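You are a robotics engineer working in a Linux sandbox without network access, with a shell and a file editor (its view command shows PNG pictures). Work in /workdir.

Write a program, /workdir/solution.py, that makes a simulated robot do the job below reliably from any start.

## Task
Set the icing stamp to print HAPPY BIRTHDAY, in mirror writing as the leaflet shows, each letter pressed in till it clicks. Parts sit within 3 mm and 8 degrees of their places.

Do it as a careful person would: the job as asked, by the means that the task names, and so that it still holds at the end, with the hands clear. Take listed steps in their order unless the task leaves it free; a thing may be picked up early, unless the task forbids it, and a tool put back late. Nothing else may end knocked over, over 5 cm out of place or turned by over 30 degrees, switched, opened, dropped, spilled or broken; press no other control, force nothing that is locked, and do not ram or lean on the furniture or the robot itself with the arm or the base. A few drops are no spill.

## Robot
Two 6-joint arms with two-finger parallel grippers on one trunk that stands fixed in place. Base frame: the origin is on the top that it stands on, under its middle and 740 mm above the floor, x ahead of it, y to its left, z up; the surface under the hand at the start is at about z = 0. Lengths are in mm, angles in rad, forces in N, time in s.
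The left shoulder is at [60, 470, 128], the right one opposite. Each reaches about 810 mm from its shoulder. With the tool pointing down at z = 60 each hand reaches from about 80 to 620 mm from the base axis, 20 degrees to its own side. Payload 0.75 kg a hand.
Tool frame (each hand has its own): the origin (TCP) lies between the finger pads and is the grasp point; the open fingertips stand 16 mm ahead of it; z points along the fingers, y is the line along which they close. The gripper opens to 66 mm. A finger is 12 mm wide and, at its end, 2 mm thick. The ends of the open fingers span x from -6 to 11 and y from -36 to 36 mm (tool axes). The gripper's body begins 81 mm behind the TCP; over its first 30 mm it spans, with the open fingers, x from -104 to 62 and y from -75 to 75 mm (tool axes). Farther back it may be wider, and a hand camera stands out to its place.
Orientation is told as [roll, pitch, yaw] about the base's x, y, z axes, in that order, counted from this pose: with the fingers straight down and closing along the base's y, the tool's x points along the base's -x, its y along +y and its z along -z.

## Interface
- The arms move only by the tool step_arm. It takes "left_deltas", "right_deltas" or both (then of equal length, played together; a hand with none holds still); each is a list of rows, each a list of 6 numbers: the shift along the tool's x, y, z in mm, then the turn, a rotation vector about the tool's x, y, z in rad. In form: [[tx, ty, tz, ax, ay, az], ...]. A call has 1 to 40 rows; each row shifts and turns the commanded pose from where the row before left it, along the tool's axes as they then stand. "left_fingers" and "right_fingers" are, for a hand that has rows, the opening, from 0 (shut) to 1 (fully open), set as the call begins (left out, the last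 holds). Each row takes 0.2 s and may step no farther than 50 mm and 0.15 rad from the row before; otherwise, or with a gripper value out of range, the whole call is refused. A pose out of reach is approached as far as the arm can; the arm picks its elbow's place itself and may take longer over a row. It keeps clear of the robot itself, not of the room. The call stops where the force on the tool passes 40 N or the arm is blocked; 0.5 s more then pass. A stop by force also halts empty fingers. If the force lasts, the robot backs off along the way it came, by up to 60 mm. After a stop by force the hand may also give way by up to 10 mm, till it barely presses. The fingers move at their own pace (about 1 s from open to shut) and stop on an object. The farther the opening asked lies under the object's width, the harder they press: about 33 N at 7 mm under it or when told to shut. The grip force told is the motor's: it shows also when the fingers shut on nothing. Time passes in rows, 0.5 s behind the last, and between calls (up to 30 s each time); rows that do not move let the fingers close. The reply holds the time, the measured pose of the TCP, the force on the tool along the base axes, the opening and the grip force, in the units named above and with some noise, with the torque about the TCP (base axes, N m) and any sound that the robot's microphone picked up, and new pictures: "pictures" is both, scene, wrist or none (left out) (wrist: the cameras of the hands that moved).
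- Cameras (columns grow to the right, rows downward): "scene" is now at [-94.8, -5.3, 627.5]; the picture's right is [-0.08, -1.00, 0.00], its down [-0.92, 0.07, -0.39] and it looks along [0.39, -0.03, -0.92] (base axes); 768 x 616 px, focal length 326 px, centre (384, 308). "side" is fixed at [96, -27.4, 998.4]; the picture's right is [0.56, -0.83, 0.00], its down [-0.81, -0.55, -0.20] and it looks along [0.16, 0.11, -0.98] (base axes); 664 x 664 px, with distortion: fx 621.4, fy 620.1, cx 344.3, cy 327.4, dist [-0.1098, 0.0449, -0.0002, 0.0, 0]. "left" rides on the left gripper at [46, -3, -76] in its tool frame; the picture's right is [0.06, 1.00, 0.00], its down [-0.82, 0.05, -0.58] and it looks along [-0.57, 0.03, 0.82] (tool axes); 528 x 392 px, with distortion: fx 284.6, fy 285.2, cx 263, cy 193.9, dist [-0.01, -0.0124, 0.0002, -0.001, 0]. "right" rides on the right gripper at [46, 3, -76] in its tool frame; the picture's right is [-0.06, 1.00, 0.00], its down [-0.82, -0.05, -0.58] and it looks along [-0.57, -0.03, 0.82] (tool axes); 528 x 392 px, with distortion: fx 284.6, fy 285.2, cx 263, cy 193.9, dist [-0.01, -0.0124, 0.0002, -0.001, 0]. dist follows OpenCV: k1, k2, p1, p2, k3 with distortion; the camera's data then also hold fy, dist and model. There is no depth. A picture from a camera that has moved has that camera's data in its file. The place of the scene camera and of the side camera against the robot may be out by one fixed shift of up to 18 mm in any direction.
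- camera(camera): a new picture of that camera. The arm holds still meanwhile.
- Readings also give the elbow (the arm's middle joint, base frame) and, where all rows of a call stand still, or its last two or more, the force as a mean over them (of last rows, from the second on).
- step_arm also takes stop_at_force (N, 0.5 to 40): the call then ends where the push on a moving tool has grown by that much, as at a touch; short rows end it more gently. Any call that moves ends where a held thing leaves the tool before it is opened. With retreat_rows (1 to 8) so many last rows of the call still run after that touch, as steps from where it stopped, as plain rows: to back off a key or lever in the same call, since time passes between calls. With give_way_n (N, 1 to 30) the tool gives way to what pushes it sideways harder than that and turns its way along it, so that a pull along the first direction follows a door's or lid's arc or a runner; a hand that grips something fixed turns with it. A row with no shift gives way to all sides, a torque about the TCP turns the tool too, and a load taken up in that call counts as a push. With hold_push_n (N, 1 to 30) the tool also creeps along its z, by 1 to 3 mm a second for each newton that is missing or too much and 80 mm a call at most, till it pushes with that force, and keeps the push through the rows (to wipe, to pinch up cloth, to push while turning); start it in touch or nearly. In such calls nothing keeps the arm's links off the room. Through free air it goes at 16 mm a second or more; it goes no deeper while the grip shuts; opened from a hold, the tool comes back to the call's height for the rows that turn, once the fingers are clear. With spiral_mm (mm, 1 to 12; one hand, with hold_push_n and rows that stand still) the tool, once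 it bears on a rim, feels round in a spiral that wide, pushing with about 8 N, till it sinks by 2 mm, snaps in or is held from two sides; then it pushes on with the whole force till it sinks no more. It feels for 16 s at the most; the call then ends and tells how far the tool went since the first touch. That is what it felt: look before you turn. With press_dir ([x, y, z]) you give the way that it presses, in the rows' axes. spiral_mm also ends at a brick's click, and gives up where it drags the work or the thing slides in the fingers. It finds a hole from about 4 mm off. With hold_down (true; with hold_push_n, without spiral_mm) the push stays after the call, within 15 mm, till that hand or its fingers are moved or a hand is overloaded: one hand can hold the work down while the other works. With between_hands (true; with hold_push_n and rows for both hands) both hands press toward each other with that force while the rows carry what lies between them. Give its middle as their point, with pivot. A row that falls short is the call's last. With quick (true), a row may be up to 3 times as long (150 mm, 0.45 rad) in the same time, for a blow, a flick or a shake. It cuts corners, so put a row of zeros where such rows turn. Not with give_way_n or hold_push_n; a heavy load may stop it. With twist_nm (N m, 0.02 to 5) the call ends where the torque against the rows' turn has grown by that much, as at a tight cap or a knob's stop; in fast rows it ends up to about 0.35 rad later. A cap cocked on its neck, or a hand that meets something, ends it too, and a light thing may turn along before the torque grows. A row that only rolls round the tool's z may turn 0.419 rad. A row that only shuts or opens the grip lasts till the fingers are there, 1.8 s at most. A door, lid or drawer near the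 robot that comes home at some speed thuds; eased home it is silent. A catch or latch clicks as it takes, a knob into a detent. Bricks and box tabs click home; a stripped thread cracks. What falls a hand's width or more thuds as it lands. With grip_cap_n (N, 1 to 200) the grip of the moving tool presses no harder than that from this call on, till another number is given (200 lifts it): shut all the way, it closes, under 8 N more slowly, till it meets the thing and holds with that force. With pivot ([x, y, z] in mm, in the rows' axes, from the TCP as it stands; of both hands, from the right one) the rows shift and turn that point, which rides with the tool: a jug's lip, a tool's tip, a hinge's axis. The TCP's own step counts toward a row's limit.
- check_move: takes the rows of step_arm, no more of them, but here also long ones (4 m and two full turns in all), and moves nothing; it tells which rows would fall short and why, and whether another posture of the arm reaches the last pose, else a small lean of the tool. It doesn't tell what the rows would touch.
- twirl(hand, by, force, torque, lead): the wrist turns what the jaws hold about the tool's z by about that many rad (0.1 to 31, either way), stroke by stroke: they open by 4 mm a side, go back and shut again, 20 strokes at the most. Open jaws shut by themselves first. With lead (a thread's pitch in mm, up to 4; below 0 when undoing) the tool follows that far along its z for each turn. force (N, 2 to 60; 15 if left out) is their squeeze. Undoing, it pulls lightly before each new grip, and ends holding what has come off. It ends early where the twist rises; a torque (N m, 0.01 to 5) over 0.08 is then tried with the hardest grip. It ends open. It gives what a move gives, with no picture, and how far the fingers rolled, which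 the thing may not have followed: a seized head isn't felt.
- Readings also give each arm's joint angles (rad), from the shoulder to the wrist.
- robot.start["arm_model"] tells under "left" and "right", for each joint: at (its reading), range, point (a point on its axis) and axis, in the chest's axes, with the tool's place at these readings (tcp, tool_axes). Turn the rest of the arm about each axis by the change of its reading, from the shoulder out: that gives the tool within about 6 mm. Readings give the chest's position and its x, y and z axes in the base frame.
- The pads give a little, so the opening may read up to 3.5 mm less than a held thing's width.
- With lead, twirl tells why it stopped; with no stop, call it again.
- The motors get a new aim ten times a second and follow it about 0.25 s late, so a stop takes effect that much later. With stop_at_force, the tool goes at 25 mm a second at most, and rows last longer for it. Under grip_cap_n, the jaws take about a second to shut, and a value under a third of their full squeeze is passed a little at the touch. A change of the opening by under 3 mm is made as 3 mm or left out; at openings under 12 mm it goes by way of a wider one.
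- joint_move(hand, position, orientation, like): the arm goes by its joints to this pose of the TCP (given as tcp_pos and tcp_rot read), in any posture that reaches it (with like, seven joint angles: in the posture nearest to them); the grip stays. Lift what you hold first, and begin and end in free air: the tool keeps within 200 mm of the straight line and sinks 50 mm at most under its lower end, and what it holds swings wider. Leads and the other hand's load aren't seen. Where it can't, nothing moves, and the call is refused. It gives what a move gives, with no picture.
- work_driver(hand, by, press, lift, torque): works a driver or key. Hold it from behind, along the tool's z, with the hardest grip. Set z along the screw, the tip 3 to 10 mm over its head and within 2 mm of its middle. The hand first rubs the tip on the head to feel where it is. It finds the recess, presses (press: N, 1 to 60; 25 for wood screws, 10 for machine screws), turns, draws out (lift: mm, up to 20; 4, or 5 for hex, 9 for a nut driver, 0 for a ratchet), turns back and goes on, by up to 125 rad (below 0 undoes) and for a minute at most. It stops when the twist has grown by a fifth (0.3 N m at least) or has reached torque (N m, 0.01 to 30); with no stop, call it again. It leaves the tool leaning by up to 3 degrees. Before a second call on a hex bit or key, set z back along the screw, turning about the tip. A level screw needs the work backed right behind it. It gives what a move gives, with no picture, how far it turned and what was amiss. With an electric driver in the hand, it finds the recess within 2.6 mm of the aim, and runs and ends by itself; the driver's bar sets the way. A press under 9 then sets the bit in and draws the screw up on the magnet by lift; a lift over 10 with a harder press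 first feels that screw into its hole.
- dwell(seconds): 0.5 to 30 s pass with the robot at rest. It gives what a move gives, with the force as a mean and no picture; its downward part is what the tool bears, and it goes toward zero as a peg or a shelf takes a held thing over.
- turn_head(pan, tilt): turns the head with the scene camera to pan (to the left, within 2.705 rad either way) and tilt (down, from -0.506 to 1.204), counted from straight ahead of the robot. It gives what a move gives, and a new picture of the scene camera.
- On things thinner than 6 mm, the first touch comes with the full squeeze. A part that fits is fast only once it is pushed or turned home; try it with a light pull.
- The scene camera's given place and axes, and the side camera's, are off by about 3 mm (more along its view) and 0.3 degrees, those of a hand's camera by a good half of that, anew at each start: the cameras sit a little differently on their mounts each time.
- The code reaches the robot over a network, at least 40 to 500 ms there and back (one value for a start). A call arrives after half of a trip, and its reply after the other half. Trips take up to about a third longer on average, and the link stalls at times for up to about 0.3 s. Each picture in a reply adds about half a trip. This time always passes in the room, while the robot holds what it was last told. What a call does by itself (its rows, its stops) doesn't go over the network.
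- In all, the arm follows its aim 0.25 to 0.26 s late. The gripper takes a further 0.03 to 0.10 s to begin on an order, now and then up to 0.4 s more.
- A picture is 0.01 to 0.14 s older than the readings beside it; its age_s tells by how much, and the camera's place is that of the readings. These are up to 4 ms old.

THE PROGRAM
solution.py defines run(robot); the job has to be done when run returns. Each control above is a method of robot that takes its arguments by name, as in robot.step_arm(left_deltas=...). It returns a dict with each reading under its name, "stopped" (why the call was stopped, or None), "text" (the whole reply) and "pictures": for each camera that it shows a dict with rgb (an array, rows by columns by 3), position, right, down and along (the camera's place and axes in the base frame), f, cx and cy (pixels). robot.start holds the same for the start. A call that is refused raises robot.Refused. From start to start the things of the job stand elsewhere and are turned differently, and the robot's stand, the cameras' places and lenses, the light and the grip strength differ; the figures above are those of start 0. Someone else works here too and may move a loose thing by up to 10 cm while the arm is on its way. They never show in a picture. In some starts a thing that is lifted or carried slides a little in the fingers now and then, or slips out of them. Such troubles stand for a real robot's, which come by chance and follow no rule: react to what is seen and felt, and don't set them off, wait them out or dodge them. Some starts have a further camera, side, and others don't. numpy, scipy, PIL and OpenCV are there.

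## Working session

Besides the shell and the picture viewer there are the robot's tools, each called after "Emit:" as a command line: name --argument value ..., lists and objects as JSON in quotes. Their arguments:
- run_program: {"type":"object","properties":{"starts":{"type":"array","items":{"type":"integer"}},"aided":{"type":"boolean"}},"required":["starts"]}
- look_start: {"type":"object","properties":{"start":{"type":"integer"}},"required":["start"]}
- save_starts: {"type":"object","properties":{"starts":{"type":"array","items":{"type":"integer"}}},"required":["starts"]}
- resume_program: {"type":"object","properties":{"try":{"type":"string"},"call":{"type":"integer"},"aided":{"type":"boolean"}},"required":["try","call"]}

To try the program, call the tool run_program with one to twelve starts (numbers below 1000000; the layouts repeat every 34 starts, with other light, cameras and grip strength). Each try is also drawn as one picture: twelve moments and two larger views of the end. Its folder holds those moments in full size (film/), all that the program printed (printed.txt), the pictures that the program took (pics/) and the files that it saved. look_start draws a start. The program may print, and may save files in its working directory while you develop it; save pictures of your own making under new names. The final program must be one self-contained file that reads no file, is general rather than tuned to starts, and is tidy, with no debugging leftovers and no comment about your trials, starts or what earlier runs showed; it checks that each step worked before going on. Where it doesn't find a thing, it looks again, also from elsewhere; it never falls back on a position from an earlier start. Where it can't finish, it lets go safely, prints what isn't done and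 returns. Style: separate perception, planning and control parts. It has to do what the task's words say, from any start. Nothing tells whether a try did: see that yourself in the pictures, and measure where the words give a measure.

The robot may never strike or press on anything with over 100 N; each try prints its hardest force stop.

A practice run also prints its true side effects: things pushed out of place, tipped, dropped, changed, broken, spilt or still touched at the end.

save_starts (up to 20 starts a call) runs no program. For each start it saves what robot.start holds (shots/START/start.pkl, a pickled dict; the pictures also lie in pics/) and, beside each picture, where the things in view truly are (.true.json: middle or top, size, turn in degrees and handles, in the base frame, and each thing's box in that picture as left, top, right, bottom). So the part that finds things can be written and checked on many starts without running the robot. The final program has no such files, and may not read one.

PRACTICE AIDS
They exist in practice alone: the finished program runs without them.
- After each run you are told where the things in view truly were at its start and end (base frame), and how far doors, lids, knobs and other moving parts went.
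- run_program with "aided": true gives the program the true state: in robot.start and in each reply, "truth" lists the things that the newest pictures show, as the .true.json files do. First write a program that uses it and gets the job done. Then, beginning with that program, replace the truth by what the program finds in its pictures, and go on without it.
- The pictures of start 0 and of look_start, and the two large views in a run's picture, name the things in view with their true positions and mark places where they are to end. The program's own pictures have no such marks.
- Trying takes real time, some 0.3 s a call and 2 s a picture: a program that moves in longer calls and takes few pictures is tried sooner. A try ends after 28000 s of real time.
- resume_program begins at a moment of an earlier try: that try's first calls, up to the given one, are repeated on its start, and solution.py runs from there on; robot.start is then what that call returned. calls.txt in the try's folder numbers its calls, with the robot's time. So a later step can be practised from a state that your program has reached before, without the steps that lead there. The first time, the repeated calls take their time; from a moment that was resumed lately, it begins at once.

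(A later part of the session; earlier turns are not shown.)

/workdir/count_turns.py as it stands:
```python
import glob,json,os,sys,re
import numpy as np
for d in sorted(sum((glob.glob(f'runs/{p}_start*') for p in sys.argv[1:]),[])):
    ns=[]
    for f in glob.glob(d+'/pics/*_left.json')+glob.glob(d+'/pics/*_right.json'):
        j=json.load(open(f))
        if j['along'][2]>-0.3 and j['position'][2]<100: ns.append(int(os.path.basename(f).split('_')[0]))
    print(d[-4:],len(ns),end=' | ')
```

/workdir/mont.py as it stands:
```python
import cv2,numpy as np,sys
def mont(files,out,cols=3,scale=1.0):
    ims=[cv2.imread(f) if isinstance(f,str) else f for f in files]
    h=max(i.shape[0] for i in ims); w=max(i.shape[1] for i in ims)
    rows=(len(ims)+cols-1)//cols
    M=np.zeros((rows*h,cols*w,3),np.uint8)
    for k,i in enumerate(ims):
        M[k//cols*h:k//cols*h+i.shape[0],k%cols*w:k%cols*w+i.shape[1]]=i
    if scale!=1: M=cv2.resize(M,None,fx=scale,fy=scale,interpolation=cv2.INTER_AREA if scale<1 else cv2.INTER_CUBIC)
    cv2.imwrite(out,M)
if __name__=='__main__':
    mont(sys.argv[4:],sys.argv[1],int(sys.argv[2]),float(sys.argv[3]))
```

View /workdir/v/sb.png

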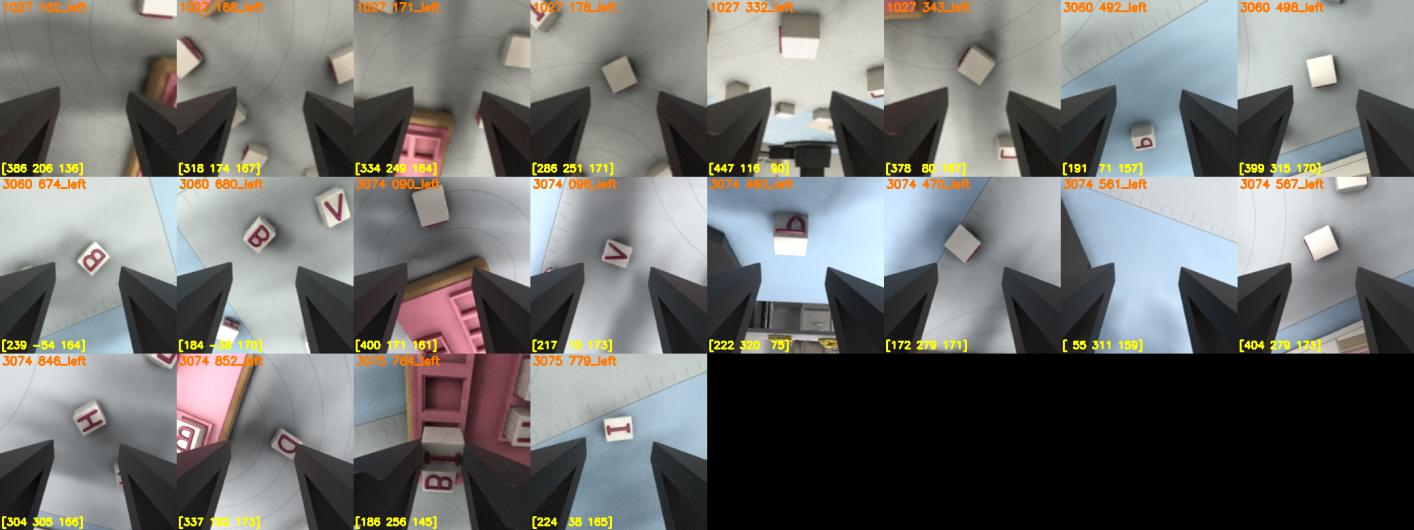

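Emit:
run_program --starts '[3076,3077,3078,3080,3081,3083,3084,3086,3087,3089,3090,3093]'

```text
start 3076: the program ran to its end; ended at 1484 s after 889 calls; force stops 0; side effects: none; picture: runs/036_start3076/film.png
truly, at the start (base frame, mm): icing stamp middle [314.0, 160.0, 17.0], turned -97.0 degrees; h-letter tile middle [228.0, 366.0, 8.0], turned 64.0 degrees; a-letter tile middle [43.0, 215.0, 8.0], turned -116.0 degrees; p-letter tile middle [205.0, 172.0, 8.0], turned -4.0 degrees; p-letter tile middle [225.0, 93.0, 8.0], turned -85.0 degrees; y-letter tile middle [188.0, 34.0, 8.0], turned -170.0 degrees; b-letter tile middle [396.0, -32.0, 8.0], turned 150.0 degrees; i-letter tile middle [426.0, -105.0, 8.0], turned -63.0 degrees; r-letter tile middle [218.0, 282.0, 8.0], turned -63.0 degrees; t-letter tile middle [158.0, 268.0, 8.0], turned 53.0 degrees; h-letter tile middle [242.0, -181.0, 8.0], turned -110.0 degrees; d-letter tile middle [438.0, 166.0, 8.0], turned 80.0 degrees; a-letter tile middle [141.0, 142.0, 8.0], turned 165.0 degrees; y-letter tile middle [415.0, 62.0, 8.0], turned 48.0 degrees; roller handle middle [335.0, -460.0, 103.0], turned -90.0 degrees; leaflet middle [589.0, -460.0, 133.0], turned -90.0 degrees
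truly, at the end (base frame, mm): icing stamp middle [312.0, 164.0, 17.0], turned -98.0 degrees; h-letter tile middle [330.0, 115.0, 37.0], turned -98.0 degrees; a-letter tile middle [296.0, 224.0, 37.0], turned -97.0 degrees; p-letter tile middle [336.0, 161.0, 37.0], turned -98.0 degrees; p-letter tile middle [339.0, 183.0, 37.0], turned -99.0 degrees; y-letter tile middle [299.0, 247.0, 37.0], turned -97.0 degrees; b-letter tile middle [278.0, 87.0, 37.0], turned -97.0 degrees; i-letter tile middle [281.0, 110.0, 37.0], turned -96.0 degrees; r-letter tile middle [284.0, 133.0, 37.0], turned -97.0 degrees; t-letter tile middle [287.0, 155.0, 37.0], turned -97.0 degrees; h-letter tile middle [290.0, 178.0, 37.0], turned -97.0 degrees; d-letter tile middle [293.0, 201.0, 37.0], turned -98.0 degrees; a-letter tile middle [333.0, 138.0, 37.0], turned -98.0 degrees; y-letter tile middle [342.0, 206.0, 37.0], turned -98.0 degrees; roller handle middle [335.0, -460.0, 103.0], turned -90.0 degrees; e-letter tile middle [288.0, 354.0, 11.0], turned 85.0 degrees
Done: every letter of HAPPY BIRTHDAY has clicked into its socket.

start 3077: the program ran to its end; ended at 1333 s after 868 calls; force stops 0; side effects: none; picture: runs/036_start3077/film.png
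truly, at the start (base frame, mm): icing stamp middle [173.0, 124.0, 17.0], turned -139.0 degrees; h-letter tile middle [103.0, 312.0, 8.0], turned -38.0 degrees; a-letter tile middle [384.0, 182.0, 8.0], turned -47.0 degrees; p-letter tile middle [348.0, 134.0, 8.0], turned -3.0 degrees; p-letter tile middle [336.0, 437.0, 8.0], turned 109.0 degrees; y-letter tile middle [330.0, 5.0, 8.0], turned 132.0 degrees; b-letter tile middle [367.0, 50.0, 8.0], turned 27.0 degrees; i-letter tile middle [105.0, -19.0, 8.0], turned -97.0 degrees; r-letter tile middle [188.0, 472.0, 8.0], turned -148.0 degrees; t-letter tile middle [193.0, 311.0, 8.0], turned -105.0 degrees; h-letter tile middle [336.0, 212.0, 8.0], turned 56.0 degrees; d-letter tile middle [189.0, 256.0, 8.0], turned 98.0 degrees; a-letter tile middle [348.0, 343.0, 8.0], turned -44.0 degrees; y-letter tile middle [431.0, 181.0, 8.0], turned 51.0 degrees; roller handle middle [335.0, -460.0, 103.0], turned -90.0 degrees; leaflet middle [589.0, -460.0, 133.0], turned -90.0 degrees
truly, at the end (base frame, mm): icing stamp middle [174.0, 132.0, 17.0], turned -140.0 degrees; h-letter tile middle [167.0, 157.0, 37.0], turned -141.0 degrees; a-letter tile middle [171.0, 98.0, 37.0], turned -141.0 degrees; p-letter tile middle [189.0, 113.0, 37.0], turned -140.0 degrees; p-letter tile middle [207.0, 128.0, 37.0], turned -141.0 degrees; y-letter tile middle [225.0, 143.0, 37.0], turned -141.0 degrees; b-letter tile middle [97.0, 99.0, 37.0], turned -141.0 degrees; i-letter tile middle [114.0, 113.0, 37.0], turned -141.0 degrees; r-letter tile middle [132.0, 128.0, 37.0], turned -141.0 degrees; t-letter tile middle [150.0, 143.0, 37.0], turned -141.0 degrees; h-letter tile middle [154.0, 84.0, 37.0], turned -141.0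 degrees; d-letter tile middle [185.0, 172.0, 37.0], turned -140.0 degrees; a-letter tile middle [203.0, 187.0, 37.0], turned -140.0 degrees; y-letter tile middle [220.0, 202.0, 37.0], turned -141.0 degrees; roller handle middle [335.0, -460.0, 103.0], turned -90.0 degrees; e-letter tile middle [288.0, 354.0, 11.0], turned 85.0 degrees
Done: every letter of HAPPY BIRTHDAY has clicked into its socket.

start 3078: the program ran to its end; ended at 1587 s after 912 calls; force stops 0; side effects: none; picture: runs/036_start3078/film.png
truly, at the start (base frame, mm): icing stamp middle [358.0, 152.0, 17.0], turned -90.0 degrees; h-letter tile middle [230.0, 361.0, 8.0], turned -116.0 degrees; a-letter tile middle [339.0, -48.0, 8.0], turned 177.0 degrees; p-letter tile middle [270.0, 112.0, 8.0], turned 34.0 degrees; p-letter tile middle [161.0, 115.0, 8.0], turned 59.0 degrees; y-letter tile middle [499.0, 48.0, 8.0], turned -50.0 degrees; b-letter tile middle [278.0, 222.0, 8.0], turned -43.0 degrees; i-letter tile middle [509.0, 135.0, 8.0], turned 28.0 degrees; r-letter tile middle [226.0, 467.0, 8.0], turned 109.0 degrees; t-letter tile middle [390.0, 297.0, 8.0], turned 98.0 degrees; h-letter tile middle [206.0, 258.0, 8.0], turned 152.0 degrees; d-letter tile middle [333.0, 309.0, 8.0], turned -84.0 degrees; a-letter tile middle [382.0, 16.0, 8.0], turned -78.0 degrees; y-letter tile middle [463.0, -74.0, 8.0], turned -180.0 degrees; v-letter tile middle [277.0, 0.0, 11.0], turned 93.0 degrees; l-letter tile middle [404.0, -54.0, 11.0], turned -97.0 degrees
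truly, at the end (base frame, mm): icing stamp middle [358.0, 154.0, 17.0], turned -90.0 degrees; h-letter tile middle [334.0, 166.0, 37.0], turned -91.0 degrees; a-letter tile middle [334.0, 212.0, 37.0], turned -90.0 degrees; p-letter tile middle [382.0, 154.0, 37.0], turned -90.0 degrees; p-letter tile middle [382.0, 177.0, 37.0], turned -91.0 degrees; y-letter tile middle [382.0, 200.0, 37.0], turned -91.0 degrees; b-letter tile middle [333.0, 74.0, 37.0], turned -91.0 degrees; i-letter tile middle [333.0, 97.0, 37.0], turned -91.0 degrees; r-letter tile middle [333.0, 120.0, 37.0], turned -91.0 degrees; t-letter tile middle [333.0, 143.0, 37.0], turned -91.0 degrees; h-letter tile middle [381.0, 108.0, 37.0], turned -90.0 degrees; d-letter tile middle [334.0, 189.0, 37.0], turned -90.0 degrees; a-letter tile middle [381.0, 131.0, 37.0], turned -90.0 degrees; y-letter tile middle [334.0, 235.0, 37.0], turned -91.0 degrees; roller handle middle [385.0, -460.0, 103.0], turned -90.0 degrees; e-letter tile middle [338.0, 354.0, 11.0], turned 85.0 degrees
Setback: a tile is not where it was.
Setback: no tile is to be made out at [260. 108.].
Done: every letter of HAPPY BIRTHDAY has clicked into its socket.

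start 3080: the program ran to its end; ended at 1774 s after 951 calls; force stops 0; side effects: none; picture: runs/036_start3080/film.png
truly, at the start (base frame, mm): icing stamp middle [317.0, 143.0, 17.0], turned -94.0 degrees; h-letter tile middle [194.0, 182.0, 8.0], turned 41.0 degrees; a-letter tile middle [432.0, 124.0, 8.0], turned 24.0 degrees; p-letter tile middle [407.0, 181.0, 8.0], turned 53.0 degrees; p-letter tile middle [126.0, 317.0, 8.0], turned -36.0 degrees; y-letter tile middle [217.0, -52.0, 8.0], turned -130.0 degrees; b-letter tile middle [106.0, 126.0, 8.0], turned -72.0 degrees; i-letter tile middle [285.0, 3.0, 8.0], turned 120.0 degrees; r-letter tile middle [359.0, 389.0, 8.0], turned 70.0 degrees; t-letter tile middle [147.0, 207.0, 8.0], turned 108.0 degrees; h-letter tile middle [462.0, -97.0, 8.0], turned 130.0 degrees; d-letter tile middle [209.0, 291.0, 8.0], turned -50.0 degrees; a-letter tile middle [255.0, 287.0, 8.0], turned -9.0 degrees; y-letter tile middle [239.0, -125.0, 8.0], turned -25.0 degrees; roller handle middle [335.0, -460.0, 103.0], turned -90.0 degrees; leaflet middle [589.0, -460.0, 133.0], turned -90.0 degrees
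truly, at the end (base frame, mm): icing stamp middle [315.0, 146.0, 17.0], turned -94.0 degrees; h-letter tile middle [336.0, 99.0, 37.0], turned -94.0 degrees; a-letter tile middle [337.0, 122.0, 37.0], turned -95.0 degrees; p-letter tile middle [339.0, 145.0, 37.0], turned -94.0 degrees; p-letter tile middle [341.0, 168.0, 37.0], turned -94.0 degrees; y-letter tile middle [342.0, 190.0, 37.0], turned -96.0 degrees; b-letter tile middle [285.0, 68.0, 37.0], turned -95.0 degrees; i-letter tile middle [287.0, 91.0, 37.0], turned -94.0 degrees; r-letter tile middle [289.0, 114.0, 37.0], turned -95.0 degrees; t-letter tile middle [290.0, 137.0, 37.0], turned -94.0 degrees; h-letter tile middle [292.0, 160.0, 37.0], turned -94.0 degrees; d-letter tile middle [294.0, 182.0, 37.0], turned -95.0 degrees; a-letter tile middle [295.0, 205.0, 37.0], turned -94.0 degrees; y-letter tile middle [297.0, 228.0, 37.0], turned -95.0 degrees; roller handle middle [335.0, -460.0, 103.0], turned -90.0 degrees; e-letter tile middle [288.0, 354.0, 11.0], turned 85.0 degrees
Setback: a tile is not where it was.
Done: every letter of HAPPY BIRTHDAY has clicked into its socket.

start 3081: the program ran to its end; ended at 1595 s after 997 calls; force stops 0; side effects: none; picture: runs/036_start3081/film.png
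truly, at the start (base frame, mm): icing stamp middle [354.0, 154.0, 17.0], turned -11.0 degrees; h-letter tile middle [347.0, 489.0, 8.0], turned -9.0 degrees; a-letter tile middle [410.0, 15.0, 8.0], turned 58.0 degrees; p-letter tile middle [489.0, 284.0, 8.0], turned 72.0 degrees; p-letter tile middle [366.0, 408.0, 8.0], turned 178.0 degrees; y-letter tile middle [411.0, 257.0, 8.0], turned 125.0 degrees; b-letter tile middle [228.0, -14.0, 8.0], turned -83.0 degrees; i-letter tile middle [283.0, -41.0, 8.0], turned -106.0 degrees; r-letter tile middle [412.0, 305.0, 8.0], turned -52.0 degrees; t-letter tile middle [315.0, 269.0, 8.0], turned -19.0 degrees; h-letter tile middle [390.0, -95.0, 8.0], turned -53.0 degrees; d-letter tile middle [488.0, 227.0, 8.0], turned -89.0 degrees; a-letter tile middle [164.0, 343.0, 8.0], turned 119.0 degrees; y-letter tile middle [284.0, -121.0, 8.0], turned -156.0 degrees; roller handle middle [385.0, -460.0, 103.0], turned -90.0 degrees; zigzag ring middle [356.0, -588.0, 5.0], turned 90.0 degrees
truly, at the end (base frame, mm): icing stamp middle [351.0, 158.0, 17.0], turned -10.0 degrees; h-letter tile middle [335.0, 136.0, 37.0], turned -10.0 degrees; a-letter tile middle [378.0, 177.0, 37.0], turned -10.0 degrees; p-letter tile middle [355.0, 182.0, 37.0], turned -10.0 degrees; p-letter tile middle [332.0, 186.0, 37.0], turned -10.0 degrees; y-letter tile middle [310.0, 190.0, 37.0], turned -10.0 degrees; b-letter tile middle [425.0, 120.0, 37.0], turned -10.0 degrees; i-letter tile middle [403.0, 124.0, 37.0], turned -10.0 degrees; r-letter tile middle [380.0, 128.0, 37.0], turned -10.0 degrees; t-letter tile middle [358.0, 132.0, 37.0], turned -10.0 degrees; h-letter tile middle [400.0, 173.0, 37.0], turned -11.0 degrees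; d-letter tile middle [312.0, 141.0, 37.0], turned -11.0 degrees; a-letter tile middle [290.0, 145.0, 37.0], turned -10.0 degrees; y-letter tile middle [267.0, 149.0, 37.0], turned -10.0 degrees; roller handle middle [385.0, -460.0, 103.0], turned -90.0 degrees; e-letter tile middle [338.0, 354.0, 11.0], turned 85.0 degrees
Setback: no tile is to be made out at [485. 173.].
Done: every letter of HAPPY BIRTHDAY has clicked into its socket.

start 3083: the program ran to its end; ended at 1393 s after 914 calls; force stops 0; side effects: none; picture: runs/036_start3083/film.png
truly, at the start (base frame, mm): icing stamp middle [301.0, 201.0, 17.0], turned -180.0 degrees; h-letter tile middle [349.0, 101.0, 8.0], turned -74.0 degrees; a-letter tile middle [273.0, 21.0, 8.0], turned -174.0 degrees; p-letter tile middle [319.0, -6.0, 8.0], turned 92.0 degrees; p-letter tile middle [392.0, 295.0, 8.0], turned -14.0 degrees; y-letter tile middle [285.0, 102.0, 8.0], turned -58.0 degrees; b-letter tile middle [370.0, 35.0, 8.0], turned -149.0 degrees; i-letter tile middle [453.0, 118.0, 8.0], turned -72.0 degrees; r-letter tile middle [107.0, 226.0, 8.0], turned 61.0 degrees; t-letter tile middle [352.0, 437.0, 8.0], turned 123.0 degrees; h-letter tile middle [450.0, -26.0, 8.0], turned 91.0 degrees; d-letter tile middle [253.0, 490.0, 8.0], turned 145.0 degrees; a-letter tile middle [393.0, 447.0, 8.0], turned 94.0 degrees; y-letter tile middle [217.0, 70.0, 8.0], turned 68.0 degrees; roller handle middle [335.0, -460.0, 103.0], turned -90.0 degrees; leaflet middle [589.0, -460.0, 133.0], turned -90.0 degrees
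truly, at the end (base frame, mm): icing stamp middle [299.0, 204.0, 17.0], turned 180.0 degrees; h-letter tile middle [253.0, 181.0, 37.0], turned 179.0 degrees; a-letter tile middle [276.0, 181.0, 37.0], turned 179.0 degrees; p-letter tile middle [322.0, 180.0, 37.0], turned 180.0 degrees; p-letter tile middle [299.0, 180.0, 37.0], turned -180.0 degrees; y-letter tile middle [380.0, 228.0, 37.0], turned 179.0 degrees; b-letter tile middle [219.0, 229.0, 37.0], turned -180.0 degrees; i-letter tile middle [242.0, 229.0, 37.0], turned 179.0 degrees; r-letter tile middle [265.0, 229.0, 37.0], turned 179.0 degrees; t-letter tile middle [288.0, 228.0, 37.0], turned -180.0 degrees; h-letter tile middle [311.0, 228.0, 37.0], turned 180.0 degrees; d-letter tile middle [334.0, 228.0, 37.0], turned 179.0 degrees; a-letter tile middle [357.0, 228.0, 37.0], turned 179.0 degrees; y-letter tile middle [345.0, 180.0, 37.0], turned 179.0 degrees; roller handle middle [335.0, -460.0, 103.0], turned -90.0 degrees; e-letter tile middle [288.0, 354.0, 11.0], turned 85.0 degrees
Done: every letter of HAPPY BIRTHDAY has clicked into its socket.

start 3084: the program ran to its end; ended at 1453 s after 1001 calls; force stops 0; side effects: none; picture: runs/036_start3084/film.png
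truly, at the start (base frame, mm): icing stamp middle [299.0, 191.0, 17.0], turned -168.0 degrees; h-letter tile middle [452.0, 186.0, 8.0], turned -29.0 degrees; a-letter tile middle [219.0, 344.0, 8.0], turned 99.0 degrees; p-letter tile middle [130.0, -114.0, 8.0], turned 45.0 degrees; p-letter tile middle [296.0, 52.0, 8.0], turned 82.0 degrees; y-letter tile middle [227.0, 40.0, 8.0], turned -83.0 degrees; b-letter tile middle [450.0, 88.0, 8.0], turned -82.0 degrees; i-letter tile middle [266.0, 292.0, 8.0], turned -147.0 degrees; r-letter tile middle [83.0, 335.0, 8.0], turned -92.0 degrees; t-letter tile middle [48.0, 272.0, 8.0], turned 138.0 degrees; h-letter tile middle [166.0, 42.0, 8.0], turned -49.0 degrees; d-letter tile middle [380.0, 293.0, 8.0], turned 22.0 degrees; a-letter tile middle [374.0, 88.0, 8.0], turned -68.0 degrees; y-letter tile middle [340.0, 10.0, 8.0], turned -109.0 degrees; roller handle middle [335.0, -460.0, 103.0], turned -90.0 degrees; leaflet middle [589.0, -460.0, 133.0], turned -90.0 degrees
truly, at the end (base frame, mm): icing stamp middle [294.0, 195.0, 17.0], turned -169.0 degrees; h-letter tile middle [254.0, 163.0, 37.0], turned -169.0 degrees; a-letter tile middle [347.0, 229.0, 37.0], turned -169.0 degrees; p-letter tile middle [321.0, 176.0, 37.0], turned -170.0 degrees; p-letter tile middle [299.0, 172.0, 37.0], turned -169.0 degrees; y-letter tile middle [344.0, 180.0, 37.0], turned -170.0 degrees; b-letter tile middle [211.0, 204.0, 37.0], turned -169.0 degrees; i-letter tile middle [234.0, 208.0, 37.0], turned -170.0 degrees; r-letter tile middle [256.0, 212.0, 37.0], turned -169.0 degrees; t-letter tile middle [279.0, 217.0, 37.0], turned -170.0 degrees; h-letter tile middle [301.0, 221.0, 37.0], turned -170.0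 degrees; d-letter tile middle [324.0, 225.0, 37.0], turned -170.0 degrees; a-letter tile middle [276.0, 167.0, 37.0], turned -169.0 degrees; y-letter tile middle [369.0, 233.0, 37.0], turned -169.0 degrees; roller handle middle [335.0, -460.0, 103.0], turned -90.0 degrees; e-letter tile middle [288.0, 354.0, 11.0], turned 85.0 degrees
Setback: no tile is to be made out at [324. 165.].
Setback: no tile is to be made out at [317. 174.].
Setback: no tile is to be made out at [319. 162.].
Setback: no tile is to be made out at [161. 144.].
Done: every letter of HAPPY BIRTHDAY has clicked into its socket.

start 3086: the program ran to its end; ended at 1526 s after 921 calls; force stops 0; side effects: none; picture: runs/036_start3086/film.png
truly, at the start (base frame, mm): icing stamp middle [391.0, 120.0, 17.0], turned -107.0 degrees; h-letter tile middle [106.0, 314.0, 8.0], turned 5.0 degrees; a-letter tile middle [268.0, 430.0, 8.0], turned -10.0 degrees; p-letter tile middle [496.0, 250.0, 8.0], turned -161.0 degrees; p-letter tile middle [483.0, 385.0, 8.0], turned 114.0 degrees; y-letter tile middle [215.0, -27.0, 8.0], turned -19.0 degrees; b-letter tile middle [459.0, -41.0, 8.0], turned -157.0 degrees; i-letter tile middle [271.0, 155.0, 8.0], turned 170.0 degrees; r-letter tile middle [492.0, 461.0, 8.0], turned -137.0 degrees; t-letter tile middle [213.0, 163.0, 8.0], turned 9.0 degrees; h-letter tile middle [441.0, -104.0, 8.0], turned 127.0 degrees; d-letter tile middle [345.0, 299.0, 8.0], turned 93.0 degrees; a-letter tile middle [249.0, 91.0, 8.0], turned 13.0 degrees; y-letter tile middle [310.0, -72.0, 8.0], turned 134.0 degrees; v-letter tile middle [277.0, 0.0, 11.0], turned 93.0 degrees; l-letter tile middle [404.0, -54.0, 11.0], turned -97.0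 degrees
truly, at the end (base frame, mm): icing stamp middle [391.0, 121.0, 17.0], turned -106.0 degrees; h-letter tile middle [371.0, 139.0, 37.0], turned 74.0 degrees; a-letter tile middle [384.0, 183.0, 37.0], turned -106.0 degrees; p-letter tile middle [415.0, 115.0, 37.0], turned -107.0 degrees; p-letter tile middle [421.0, 137.0, 37.0], turned -107.0 degrees; y-letter tile middle [390.0, 205.0, 37.0], turned -107.0 degrees; b-letter tile middle [346.0, 50.0, 37.0], turned -106.0 degrees; i-letter tile middle [353.0, 73.0, 37.0], turned -106.0 degrees; r-letter tile middle [359.0, 95.0, 37.0], turned -107.0 degrees; t-letter tile middle [365.0, 117.0, 37.0], turned -106.0 degrees; h-letter tile middle [402.0, 71.0, 37.0], turned -106.0 degrees; d-letter tile middle [378.0, 161.0, 37.0], turned -107.0 degrees; a-letter tile middle [408.0, 93.0, 37.0], turned -107.0 degrees; y-letter tile middle [427.0, 159.0, 37.0], turned -106.0 degrees; roller handle middle [385.0, -460.0, 103.0], turned -90.0 degrees; e-letter tile middle [338.0, 354.0, 11.0], turned 85.0 degrees
Setback: the fingers have not closed on the tile alone.
Done: every letter of HAPPY BIRTHDAY has clicked into its socket.

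start 3087: the program ran to its end; ended at 1540 s after 936 calls; force stops 0; side effects: none; picture: runs/036_start3087/film.png
truly, at the start (base frame, mm): icing stamp middle [313.0, 168.0, 17.0], turned 29.0 degrees; h-letter tile middle [459.0, 341.0, 8.0], turned 169.0 degrees; a-letter tile middle [384.0, 349.0, 8.0], turned -85.0 degrees; p-letter tile middle [476.0, 5.0, 8.0], turned 143.0 degrees; p-letter tile middle [304.0, 302.0, 8.0], turned 29.0 degrees; y-letter tile middle [418.0, -147.0, 8.0], turned -53.0 degrees; b-letter tile middle [458.0, -57.0, 8.0], turned 15.0 degrees; i-letter tile middle [197.0, -119.0, 8.0], turned -113.0 degrees; r-letter tile middle [326.0, 3.0, 8.0], turned 45.0 degrees; t-letter tile middle [396.0, 398.0, 8.0], turned -105.0 degrees; h-letter tile middle [476.0, 76.0, 8.0], turned -150.0 degrees; d-letter tile middle [478.0, 478.0, 8.0], turned 51.0 degrees; a-letter tile middle [207.0, 311.0, 8.0], turned -97.0 degrees; y-letter tile middle [507.0, 151.0, 8.0], turned -18.0 degrees; v-letter tile middle [277.0, 0.0, 11.0], turned 93.0 degrees; l-letter tile middle [404.0, -54.0, 11.0], turned -97.0 degrees
truly, at the end (base frame, mm): icing stamp middle [307.0, 168.0, 17.0], turned 30.0 degrees; h-letter tile middle [310.0, 142.0, 37.0], turned 30.0 degrees; a-letter tile middle [270.0, 119.0, 37.0], turned 31.0 degrees; p-letter tile middle [275.0, 177.0, 37.0], turned 31.0 degrees; p-letter tile middle [295.0, 189.0, 37.0], turned 31.0 degrees; y-letter tile middle [250.0, 107.0, 37.0], turned 30.0 degrees; b-letter tile middle [389.0, 189.0, 37.0], turned 30.0 degrees; i-letter tile middle [369.0, 177.0, 37.0], turned 31.0 degrees; r-letter tile middle [349.0, 165.0, 37.0], turned 31.0 degrees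; t-letter tile middle [329.0, 154.0, 37.0], turned 31.0 degrees; h-letter tile middle [335.0, 212.0, 37.0], turned 31.0 degrees; d-letter tile middle [290.0, 130.0, 37.0], turned 31.0 degrees; a-letter tile middle [315.0, 201.0, 37.0], turned 31.0 degrees; y-letter tile middle [255.0, 166.0, 37.0], turned 31.0 degrees; roller handle middle [385.0, -460.0, 103.0], turned -90.0 degrees; e-letter tile middle [338.0, 354.0, 11.0], turned 85.0 degrees
Setback: a tile is not where it was.
Setback: no tile is to be made out at [476.  69.].
Done: every letter of HAPPY BIRTHDAY has clicked into its socket.

start 3089: the program ran to its end; ended at 1406 s after 911 calls; force stops 0; side effects: none; picture: runs/036_start3089/film.png
truly, at the start (base frame, mm): icing stamp middle [231.0, 137.0, 17.0], turned 8.0 degrees; h-letter tile middle [441.0, 238.0, 8.0], turned 30.0 degrees; a-letter tile middle [359.0, 454.0, 8.0], turned -83.0 degrees; p-letter tile middle [396.0, 32.0, 8.0], turned -164.0 degrees; p-letter tile middle [386.0, 140.0, 8.0], turned 86.0 degrees; y-letter tile middle [433.0, -148.0, 8.0], turned -56.0 degrees; b-letter tile middle [197.0, -41.0, 8.0], turned 168.0 degrees; i-letter tile middle [329.0, 249.0, 8.0], turned 135.0 degrees; r-letter tile middle [422.0, 370.0, 8.0], turned -154.0 degrees; t-letter tile middle [349.0, 388.0, 8.0], turned -99.0 degrees; h-letter tile middle [380.0, 277.0, 8.0], turned 103.0 degrees; d-letter tile middle [192.0, 288.0, 8.0], turned -90.0 degrees; a-letter tile middle [376.0, 222.0, 8.0], turned -138.0 degrees; y-letter tile middle [70.0, 136.0, 8.0], turned -155.0 degrees; roller handle middle [335.0, -460.0, 103.0], turned -90.0 degrees; leaflet middle [589.0, -460.0, 133.0], turned -90.0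 degrees
truly, at the end (base frame, mm): icing stamp middle [230.0, 138.0, 17.0], turned 8.0 degrees; h-letter tile middle [222.0, 112.0, 37.0], turned 8.0 degrees; a-letter tile middle [176.0, 106.0, 37.0], turned 9.0 degrees; p-letter tile middle [226.0, 161.0, 37.0], turned 9.0 degrees; p-letter tile middle [203.0, 158.0, 37.0], turned 8.0 degrees; y-letter tile middle [153.0, 102.0, 37.0], turned 9.0 degrees; b-letter tile middle [313.0, 125.0, 37.0], turned 9.0 degrees; i-letter tile middle [290.0, 122.0, 37.0], turned 9.0 degrees; r-letter tile middle [267.0, 119.0, 37.0], turned 9.0 degrees; t-letter tile middle [244.0, 115.0, 37.0], turned 8.0 degrees; h-letter tile middle [272.0, 168.0, 37.0], turned 9.0 degrees; d-letter tile middle [199.0, 109.0, 37.0], turned 8.0 degrees; a-letter tile middle [249.0, 165.0, 37.0], turned 9.0 degrees; y-letter tile middle [181.0, 155.0, 37.0], turned 9.0 degrees; roller handle middle [335.0, -460.0, 103.0], turned -90.0 degrees; e-letter tile middle [288.0, 354.0, 11.0], turned 85.0 degrees
Done: every letter of HAPPY BIRTHDAY has clicked into its socket.

start 3090: the program ran to its end; ended at 1746 s after 941 calls; force stops 0; side effects: none; picture: runs/036_start3090/film.png
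truly, at the start (base frame, mm): icing stamp middle [300.0, 162.0, 17.0], turned -89.0 degrees; h-letter tile middle [249.0, 399.0, 8.0], turned 176.0 degrees; a-letter tile middle [432.0, -4.0, 8.0], turned -110.0 degrees; p-letter tile middle [438.0, -142.0, 8.0], turned -179.0 degrees; p-letter tile middle [419.0, 326.0, 8.0], turned 140.0 degrees; y-letter tile middle [201.0, 124.0, 8.0], turned 90.0 degrees; b-letter tile middle [419.0, -85.0, 8.0], turned -146.0 degrees; i-letter tile middle [111.0, -23.0, 8.0], turned -120.0 degrees; r-letter tile middle [123.0, 341.0, 8.0], turned -98.0 degrees; t-letter tile middle [137.0, 150.0, 8.0], turned 62.0 degrees; h-letter tile middle [271.0, 301.0, 8.0], turned 138.0 degrees; d-letter tile middle [197.0, 418.0, 8.0], turned 134.0 degrees; a-letter tile middle [244.0, 350.0, 8.0], turned -31.0 degrees; y-letter tile middle [404.0, 189.0, 8.0], turned 144.0 degrees; l-letter tile middle [354.0, -54.0, 11.0], turned -97.0 degrees; v-letter tile middle [227.0, 0.0, 11.0], turned 93.0 degrees
truly, at the end (base frame, mm): icing stamp middle [296.0, 166.0, 17.0], turned -90.0 degrees; h-letter tile middle [272.0, 178.0, 37.0], turned -90.0 degrees; a-letter tile middle [272.0, 224.0, 37.0], turned -89.0 degrees; p-letter tile middle [320.0, 189.0, 37.0], turned -90.0 degrees; p-letter tile middle [320.0, 166.0, 37.0], turned -90.0 degrees; y-letter tile middle [320.0, 212.0, 37.0], turned -89.0 degrees; b-letter tile middle [272.0, 86.0, 37.0], turned -90.0 degrees; i-letter tile middle [272.0, 109.0, 37.0], turned -89.0 degrees; r-letter tile middle [272.0, 132.0, 37.0], turned -89.0 degrees; t-letter tile middle [272.0, 155.0, 37.0], turned -88.0 degrees; h-letter tile middle [320.0, 120.0, 37.0], turned -89.0 degrees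; d-letter tile middle [272.0, 201.0, 37.0], turned -88.0 degrees; a-letter tile middle [320.0, 143.0, 37.0], turned -89.0 degrees; y-letter tile middle [272.0, 247.0, 37.0], turned -90.0 degrees; roller handle middle [335.0, -460.0, 103.0], turned -90.0 degrees; e-letter tile middle [288.0, 354.0, 11.0], turned 85.0 degrees
Setback: a tile is not where it was.
Setback: no tile is to be made out at [138. 147.].
Done: every letter of HAPPY BIRTHDAY has clicked into its socket.

start 3093: the program ran to its end; ended at 1642 s after 974 calls; force stops 0; side effects: none; picture: runs/036_start3093/film.png
truly, at the start (base frame, mm): icing stamp middle [397.0, 220.0, 17.0], turned 10.0 degrees; h-letter tile middle [247.0, 252.0, 8.0], turned -64.0 degrees; a-letter tile middle [317.0, 91.0, 8.0], turned 140.0 degrees; p-letter tile middle [268.0, -33.0, 8.0], turned -101.0 degrees; p-letter tile middle [268.0, 359.0, 8.0], turned 104.0 degrees; y-letter tile middle [167.0, 288.0, 8.0], turned 122.0 degrees; b-letter tile middle [447.0, 76.0, 8.0], turned -55.0 degrees; i-letter tile middle [251.0, 147.0, 8.0], turned -25.0 degrees; r-letter tile middle [322.0, 351.0, 8.0], turned -90.0 degrees; t-letter tile middle [435.0, 387.0, 8.0], turned 31.0 degrees; h-letter tile middle [507.0, 48.0, 8.0], turned -155.0 degrees; d-letter tile middle [361.0, 483.0, 8.0], turned -1.0 degrees; a-letter tile middle [323.0, -45.0, 8.0], turned 45.0 degrees; y-letter tile middle [407.0, 33.0, 8.0], turned -170.0 degrees; l-letter tile middle [404.0, -4.0, 11.0], turned -97.0 degrees; v-letter tile middle [277.0, 50.0, 11.0], turned 93.0 degrees
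truly, at the end (base frame, mm): icing stamp middle [392.0, 223.0, 17.0], turned 10.0 degrees; h-letter tile middle [433.0, 254.0, 37.0], turned 10.0 degrees; a-letter tile middle [411.0, 250.0, 37.0], turned 11.0 degrees; p-letter tile middle [365.0, 242.0, 37.0], turned 11.0 degrees; p-letter tile middle [388.0, 246.0, 37.0], turned 11.0 degrees; y-letter tile middle [317.0, 185.0, 37.0], turned 11.0 degrees; b-letter tile middle [476.0, 213.0, 37.0], turned 11.0 degrees; i-letter tile middle [453.0, 209.0, 37.0], turned 11.0 degrees; r-letter tile middle [431.0, 205.0, 37.0], turned 11.0 degrees; t-letter tile middle [408.0, 201.0, 37.0], turned 12.0 degrees; h-letter tile middle [385.0, 197.0, 37.0], turned 11.0 degrees; d-letter tile middle [363.0, 193.0, 37.0], turned 11.0 degrees; a-letter tile middle [340.0, 189.0, 37.0], turned 11.0 degrees; y-letter tile middle [343.0, 238.0, 37.0], turned 11.0 degrees; roller handle middle [385.0, -410.0, 103.0], turned -90.0 degrees; e-letter tile middle [338.0, 404.0, 11.0], turned 85.0 degrees
Setback: no tile is to be made out at [528. 266.].
Done: every letter of HAPPY BIRTHDAY has clicked into its socket.
```

```bash
cd /workdir && md5sum solution.py && ls && ls -d */ | head -50 && python count_turns.py 036 2>&1 | tail -30
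```

```text
f5150707dec8deef2f47d38b3e46c56a  solution.py
after_turn.py
build.py
c1.py
c2.py
cams0.pkl
count_turns.py
crop.py
dev.py
dev_tail.py
drop_tail.py
e1.py
e10.py
e11.py
e12.py
e13.py
e14.py
e15.py
e16.py
e17.py
e18.py
e19.py
e2.py
e20.py
e21.py
e3.py
e4.py
e5.py
e6.py
e7.py
e8.py
e9.py
ed.py
g1.py
g2.py
g3.py
g4.py
g5.py
g6.py
k1.py
k2.py
kin0.py
l1.py
l2.py
l3.py
leaf_all.py
leaflets.pkl
lib.py
m1.py
m2.pkl
m2.py
m3.py
m4.py
measure.py
mont.py
ovcrop.py
ovcue.py
oveval.py
ovmiss.pkl
ovset.pkl
ovset.py
ovtry.py
p1.py
p2.py
pics
q1.py
q2.py
q3.py
q4.py
q5.py
q6.py
q7.py
rest.pkl
runs
s1.py
s2.py
shots
show.py
show2.py
show3.py
sim_plan.py
solution.py
solution_v7_final.py
solution_v8_final.py
spots.pkl
src
src_v1
src_v2
src_v3
src_v4
src_v5
src_v6
src_v7
src_v8
start0
t1.py
t10.py
t11.py
t12.py
t13.py
t2.py
t3.py
t4.py
t5.py
t6.py
t7.py
t8.py
t9.py
t9b.py
trace.txt
truths.py
v
w1.py
w10.py
w11.py
w12.py
w13.py
w14.py
w15.py
w16.py
w17.py
w2.py
w3.py
w4.py
w5.py
w6.py
w7.py
w8.py
w9.py
x1.py
x2.py
y1.py
y2.py
y3.py
y4.py
y5.py
y6.py
y7.py
y8.py
y9.py
z1.py
z2.py
z3.py
z4.py
z5.py
zm.py
pics/
runs/
shots/
src/
src_v1/
src_v2/
src_v3/
src_v4/
src_v5/
src_v6/
src_v7/
src_v8/
start0/
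v/
3076 13 | 3077 13 | 3078 13 | 3080 14 | 3081 14 | 3083 13 | 3084 13 | 3086 13 | 3087 13 | 3089 13 | 3090 14 | 3093 14 | 
```

```bash
cd /workdir && d=$(find . -maxdepth 2 -type d -name '036_start3086'); echo $d; ls $d; cat $d/printed.txt; cat measure.py | head -60
```

```text
./runs/036_start3086
calls.txt
film
film.png
pics
printed.txt
solution.py
Setback: the fingers have not closed on the tile alone.
Done: every letter of HAPPY BIRTHDAY has clicked into its socket.
import numpy as np
from scipy.optimize import linear_sum_assignment
D="""1027 249 124 175|201 104 175,308 143 175,269 98 175,246 100 175,331 141 174,170 155 174,193 153 174,216 151 174,239 149 175,262 147 175,285 145 175,224 102 174,292 96 174
3060 313 155 -90|337 109 -90,337 132 -91,337 178 -91,337 155 -91,290 236 -91,288 75 -91,289 98 -91,289 121 -91,289 144 -90,289 167 -90,289 190 -91,290 213 -91,337 201 -90
3062 323 185 -102|338 135 -101,312 246 -101,352 203 -100,347 180 -101,316 269 -102,284 111 -102,288 134 -101,293 156 -101,298 179 -100,302 201 -101,307 224 -102,342 158 -102,356 225 -102
3063 135 212 29|164 255 28,144 244 28,104 222 29,124 233 29,83 211 28,217 230 28,197 219 28,177 208 28,157 197 28,137 186 29,117 175 29,96 164 29,76 153 29
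3065 312 129 -99|329 79 -99,297 189 -99,336 125 -99,339 148 -99,301 212 -99,276 53 -99,279 76 -99,283 98 -100,287 121 -99,290 144 -99,294 166 -99,332 102 -98,343 170 -99
3066 313 163 -100|291 178 -100,299 224 -100,340 181 -99,336 158 -100,304 246 -100,274 88 -100,279 110 -100,283 133 -100,287 156 -100,328 113 -100,295 201 -100,332 136 -100,345 203 -100
3068 249 183 -95|227 196 -96,271 157 -95,276 203 -94,273 180 -95,233 265 -95,218 105 -94,220 128 -95,222 151 -95,224 173 -96,269 135 -95,229 219 -95,231 242 -96,278 226 -94
3069 268 188 132|294 195 131,235 189 132,266 154 132,251 172 132,340 143 132,233 264 132,248 246 132,263 229 131,279 212 132,220 206 132,309 178 132,325 161 131,281 137 132
3071 312 185 -90|288 196 -91,288 242 -90,336 208 -90,336 185 -90,288 265 -90,288 104 -90,288 127 -90,288 150 -90,288 173 -90,336 139 -90,288 219 -90,336 162 -91,336 231 -90
3072 162 158 -106|142 176 -105,179 130 -106,191 174 -106,185 152 -106,161 242 -106,117 88 -106,123 110 -106,130 132 -105,136 154 -106,173 108 -106,148 198 -106,155 220 -106,198 196 -106
3074 237 133 26|237 106 25,247 164 26,226 154 25,206 144 25,185 134 26,320 146 26,299 136 26,278 126 25,257 116 26,268 174 25,216 96 25,195 86 26,175 76 26
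3075 185 287 -17|167 267 -18,123 281 -18,192 310 -18,170 317 -18,148 324 -18,255 240 -18,233 247 -17,211 254 -18,189 261 -18,236 296 -17,145 274 -17,214 303 -17,101 288 -18"""
T="HAPPYBIRTHDAY"
S=np.array([[((len(w)-1)/2-i)*23,y] for w,y in (("HAPPY",24),("BIRTHDAY",-24)) for i in range(len(w))])
for l in D.split('\n'):
    h,t=l.split('|'); n,x,y,a=map(float,h.split()); t=np.array([list(map(float,q.split())) for q in t.split(',')])
    c,s=np.cos(np.radians(a)),np.sin(np.radians(a)); loc=(t[:,:2]-[x,y])@np.array([[c,-s],[s,c]])
    C=np.linalg.norm(loc[:,None]-S[None],axis=2)+1e3*np.array([[p!=q for q in T] for p in T])
    r,k=linear_sum_assignment(C)
    print(int(n),'worst %.1f mm'%C[r,k].max(),'%.0f deg'%abs((t[:,2]-a+180)%360-180).max())
```

```bash
cd /workdir && cat count_turns.py after_turn.py; python count_turns.py 035; echo; ls runs/036_start3086/film runs/036_start3086/pics | head -60; ls runs/036_start3086/pics | wc -l; wc -l runs/036_start3086/calls.txt; head -20 runs/036_start3086/calls.txt | cut -c1-250
```

```text
import glob,json,os,sys,re
import numpy as np
for d in sorted(sum((glob.glob(f'runs/{p}_start*') for p in sys.argv[1:]),[])):
    ns=[]
    for f in glob.glob(d+'/pics/*_left.json')+glob.glob(d+'/pics/*_right.json'):
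        j=json.load(open(f))
        if j['along'][2]>-0.3 and j['position'][2]<100: ns.append(int(os.path.basename(f).split('_')[0]))
    print(d[-4:],len(ns),end=' | ')
import glob,json,os,sys,cv2
import numpy as np
from mont import mont
ims=[]
for s in sys.argv[1:]:
    d=glob.glob(f'runs/{s}')[0]
    fs=sorted(glob.glob(d+'/pics/*_left.json')+glob.glob(d+'/pics/*_right.json'),key=lambda f:int(os.path.basename(f).split('_')[0]))
    row=[]
    for k,f in enumerate(fs):
        j=json.load(open(f))
        if j['along'][2]>-0.3 and j['position'][2]<100:
            g=fs[k+1]; im=cv2.imread(g.replace('.json','.png'))[60:220,213:313].copy()
            cv2.putText(im,os.path.basename(g)[:-5].replace('_left','L').replace('_right','R'),(2,155),0,0.45,(0,255,255),1); row.append(im)
    row+=[np.zeros_like(row[0])]*(15-len(row))
    last=np.zeros_like(row[0]); cv2.putText(last,d[-4:],(5,80),0,0.8,(255,255,255),2); row[-1]=last
    ims+=row
mont(ims,'v/after.png',15,1.0)
1027 14 | 3060 13 | 3062 13 | 3063 13 | 3065 14 | 3066 13 | 3068 13 | 3069 13 | 3071 13 | 3072 13 | 3074 14 | 3075 13 | 
runs/036_start3086/film:
00_0s.png
01_55s.png
02_89s.png
03_150s.png
04_233s.png
05_361s.png
06_500s.png
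07_739s.png
08_863s.png
09_1064s.png
10_1242s.png
11_1526s.png

runs/036_start3086/pics:
000_left.json
000_left.png
000_right.json
000_right.png
000_scene.json
000_scene.png
000_side.json
000_side.png
006_scene.json
006_scene.png
007_scene.json
007_scene.png
012_left.json
012_left.png
017_left.json
017_left.png
021_left.json
021_left.png
025_left.json
025_left.png
029_left.json
029_left.png
033_left.json
033_left.png
037_left.json
037_left.png
041_left.json
041_left.png
045_left.json
045_left.png
049_left.json
049_left.png
060_right.json
060_right.png
064_right.json
064_right.png
067_right.json
067_right.png
071_right.json
071_right.png
075_right.json
075_right.png
078_right.json
078_right.png
084_scene.json
272
921 runs/036_start3086/calls.txt
1 0.2 s check_move
2 5.3 s step_arm
3 5.5 s check_move
4 9.0 s step_arm
5 10.3 s turn_head
6 12.5 s turn_head
7 14.4 s step_arm
8 14.7 s check_move
9 21.4 s step_arm
10 22.4 s step_arm
11 22.7 s check_move
12 31.4 s step_arm
13 34.9 s step_arm
14 35.8 s step_arm
15 36.1 s check_move
16 41.5 s step_arm
17 42.4 s step_arm
18 42.6 s check_move
19 49.2 s step_arm
20 50.1 s step_arm
```

View /workdir/runs/036_start3086/film.png

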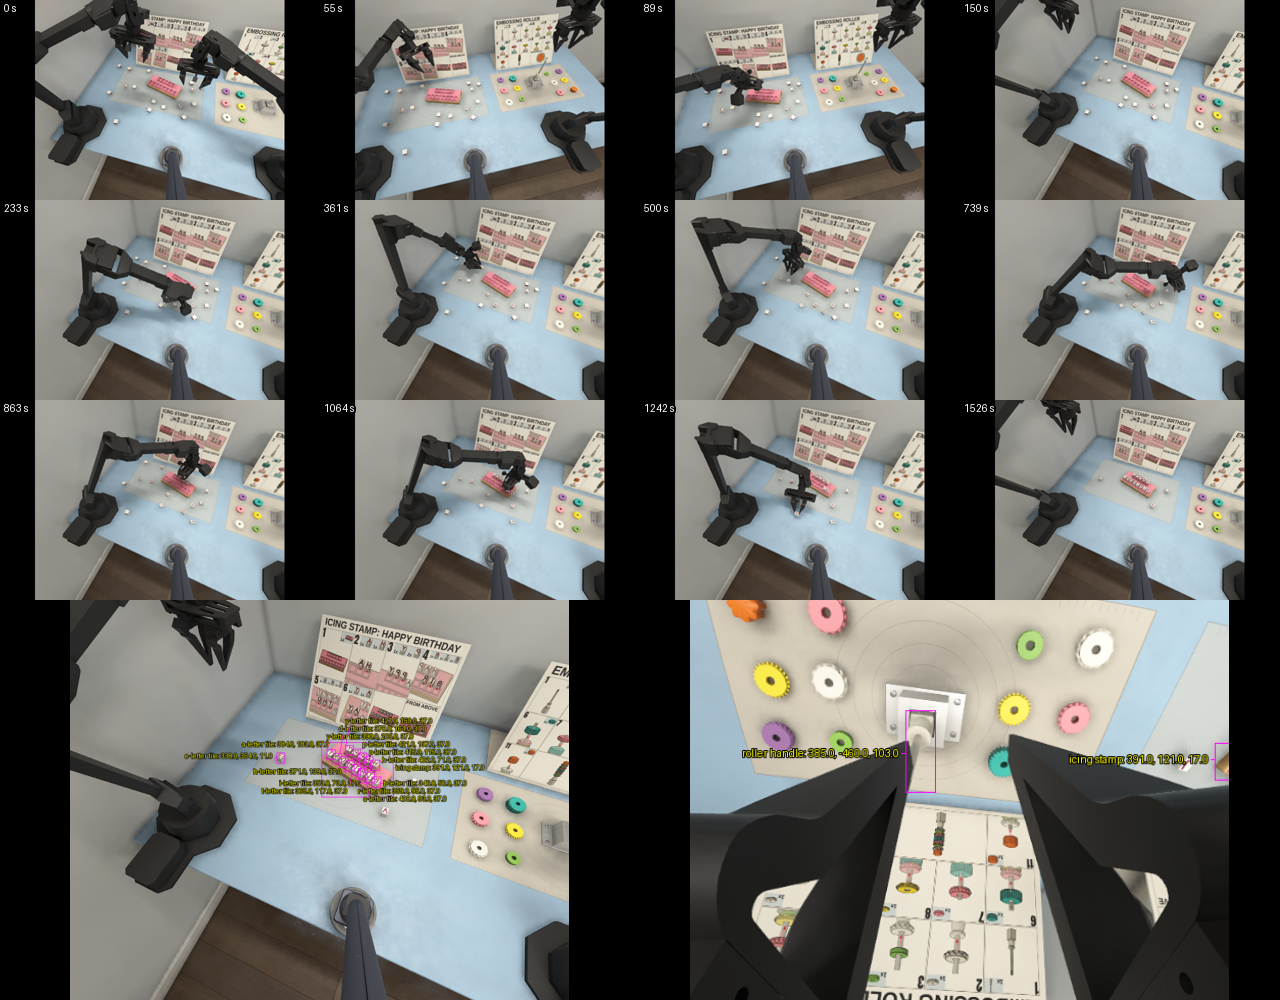

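```bash
cd /workdir && wc -l solution.py && grep -n "head\b\|stray_head\|\.head" solution.py | head -60
```

```text
2073 solution.py
101:# A tile's frame lies in the middle of its body, the letter on +z, its head toward +y.
851:    """The letter on a tile's face and the tile's pose with its head toward +y, or None if it is not plain."""
1121:    head: tuple = (0.0, 0.0, 0.0)
1130:        self.pose, self.spot, self.head = pose, pose[:2, 3].copy(), pose[:3, 1]
1133:        """A pose or its half turn, whichever leaves the head where it was; H and I do not show it."""
1134:        return pose if pose[:3, 1] @ self.head >= 0 else pose @ HALF_TURN
1157:    `stray_head` is the way that an H or I faced when it was last lost track of.
1163:    stray_head: tuple = (0.0, 0.0, 0.0)
1718:        """Views of the table from the head, past the parked arms."""
1722:            picture = self.robot.turn_head(pan=pan, tilt=tilt)["pictures"]["scene"]
1726:        """A view from the head and the stamp's pose in it; the leaflet's size tells the camera's true height."""
1858:        if not any(tile.head):
1859:            tile.head = self.workplace.stray_head
2031:                self.workplace.stray_head = tile.head
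```

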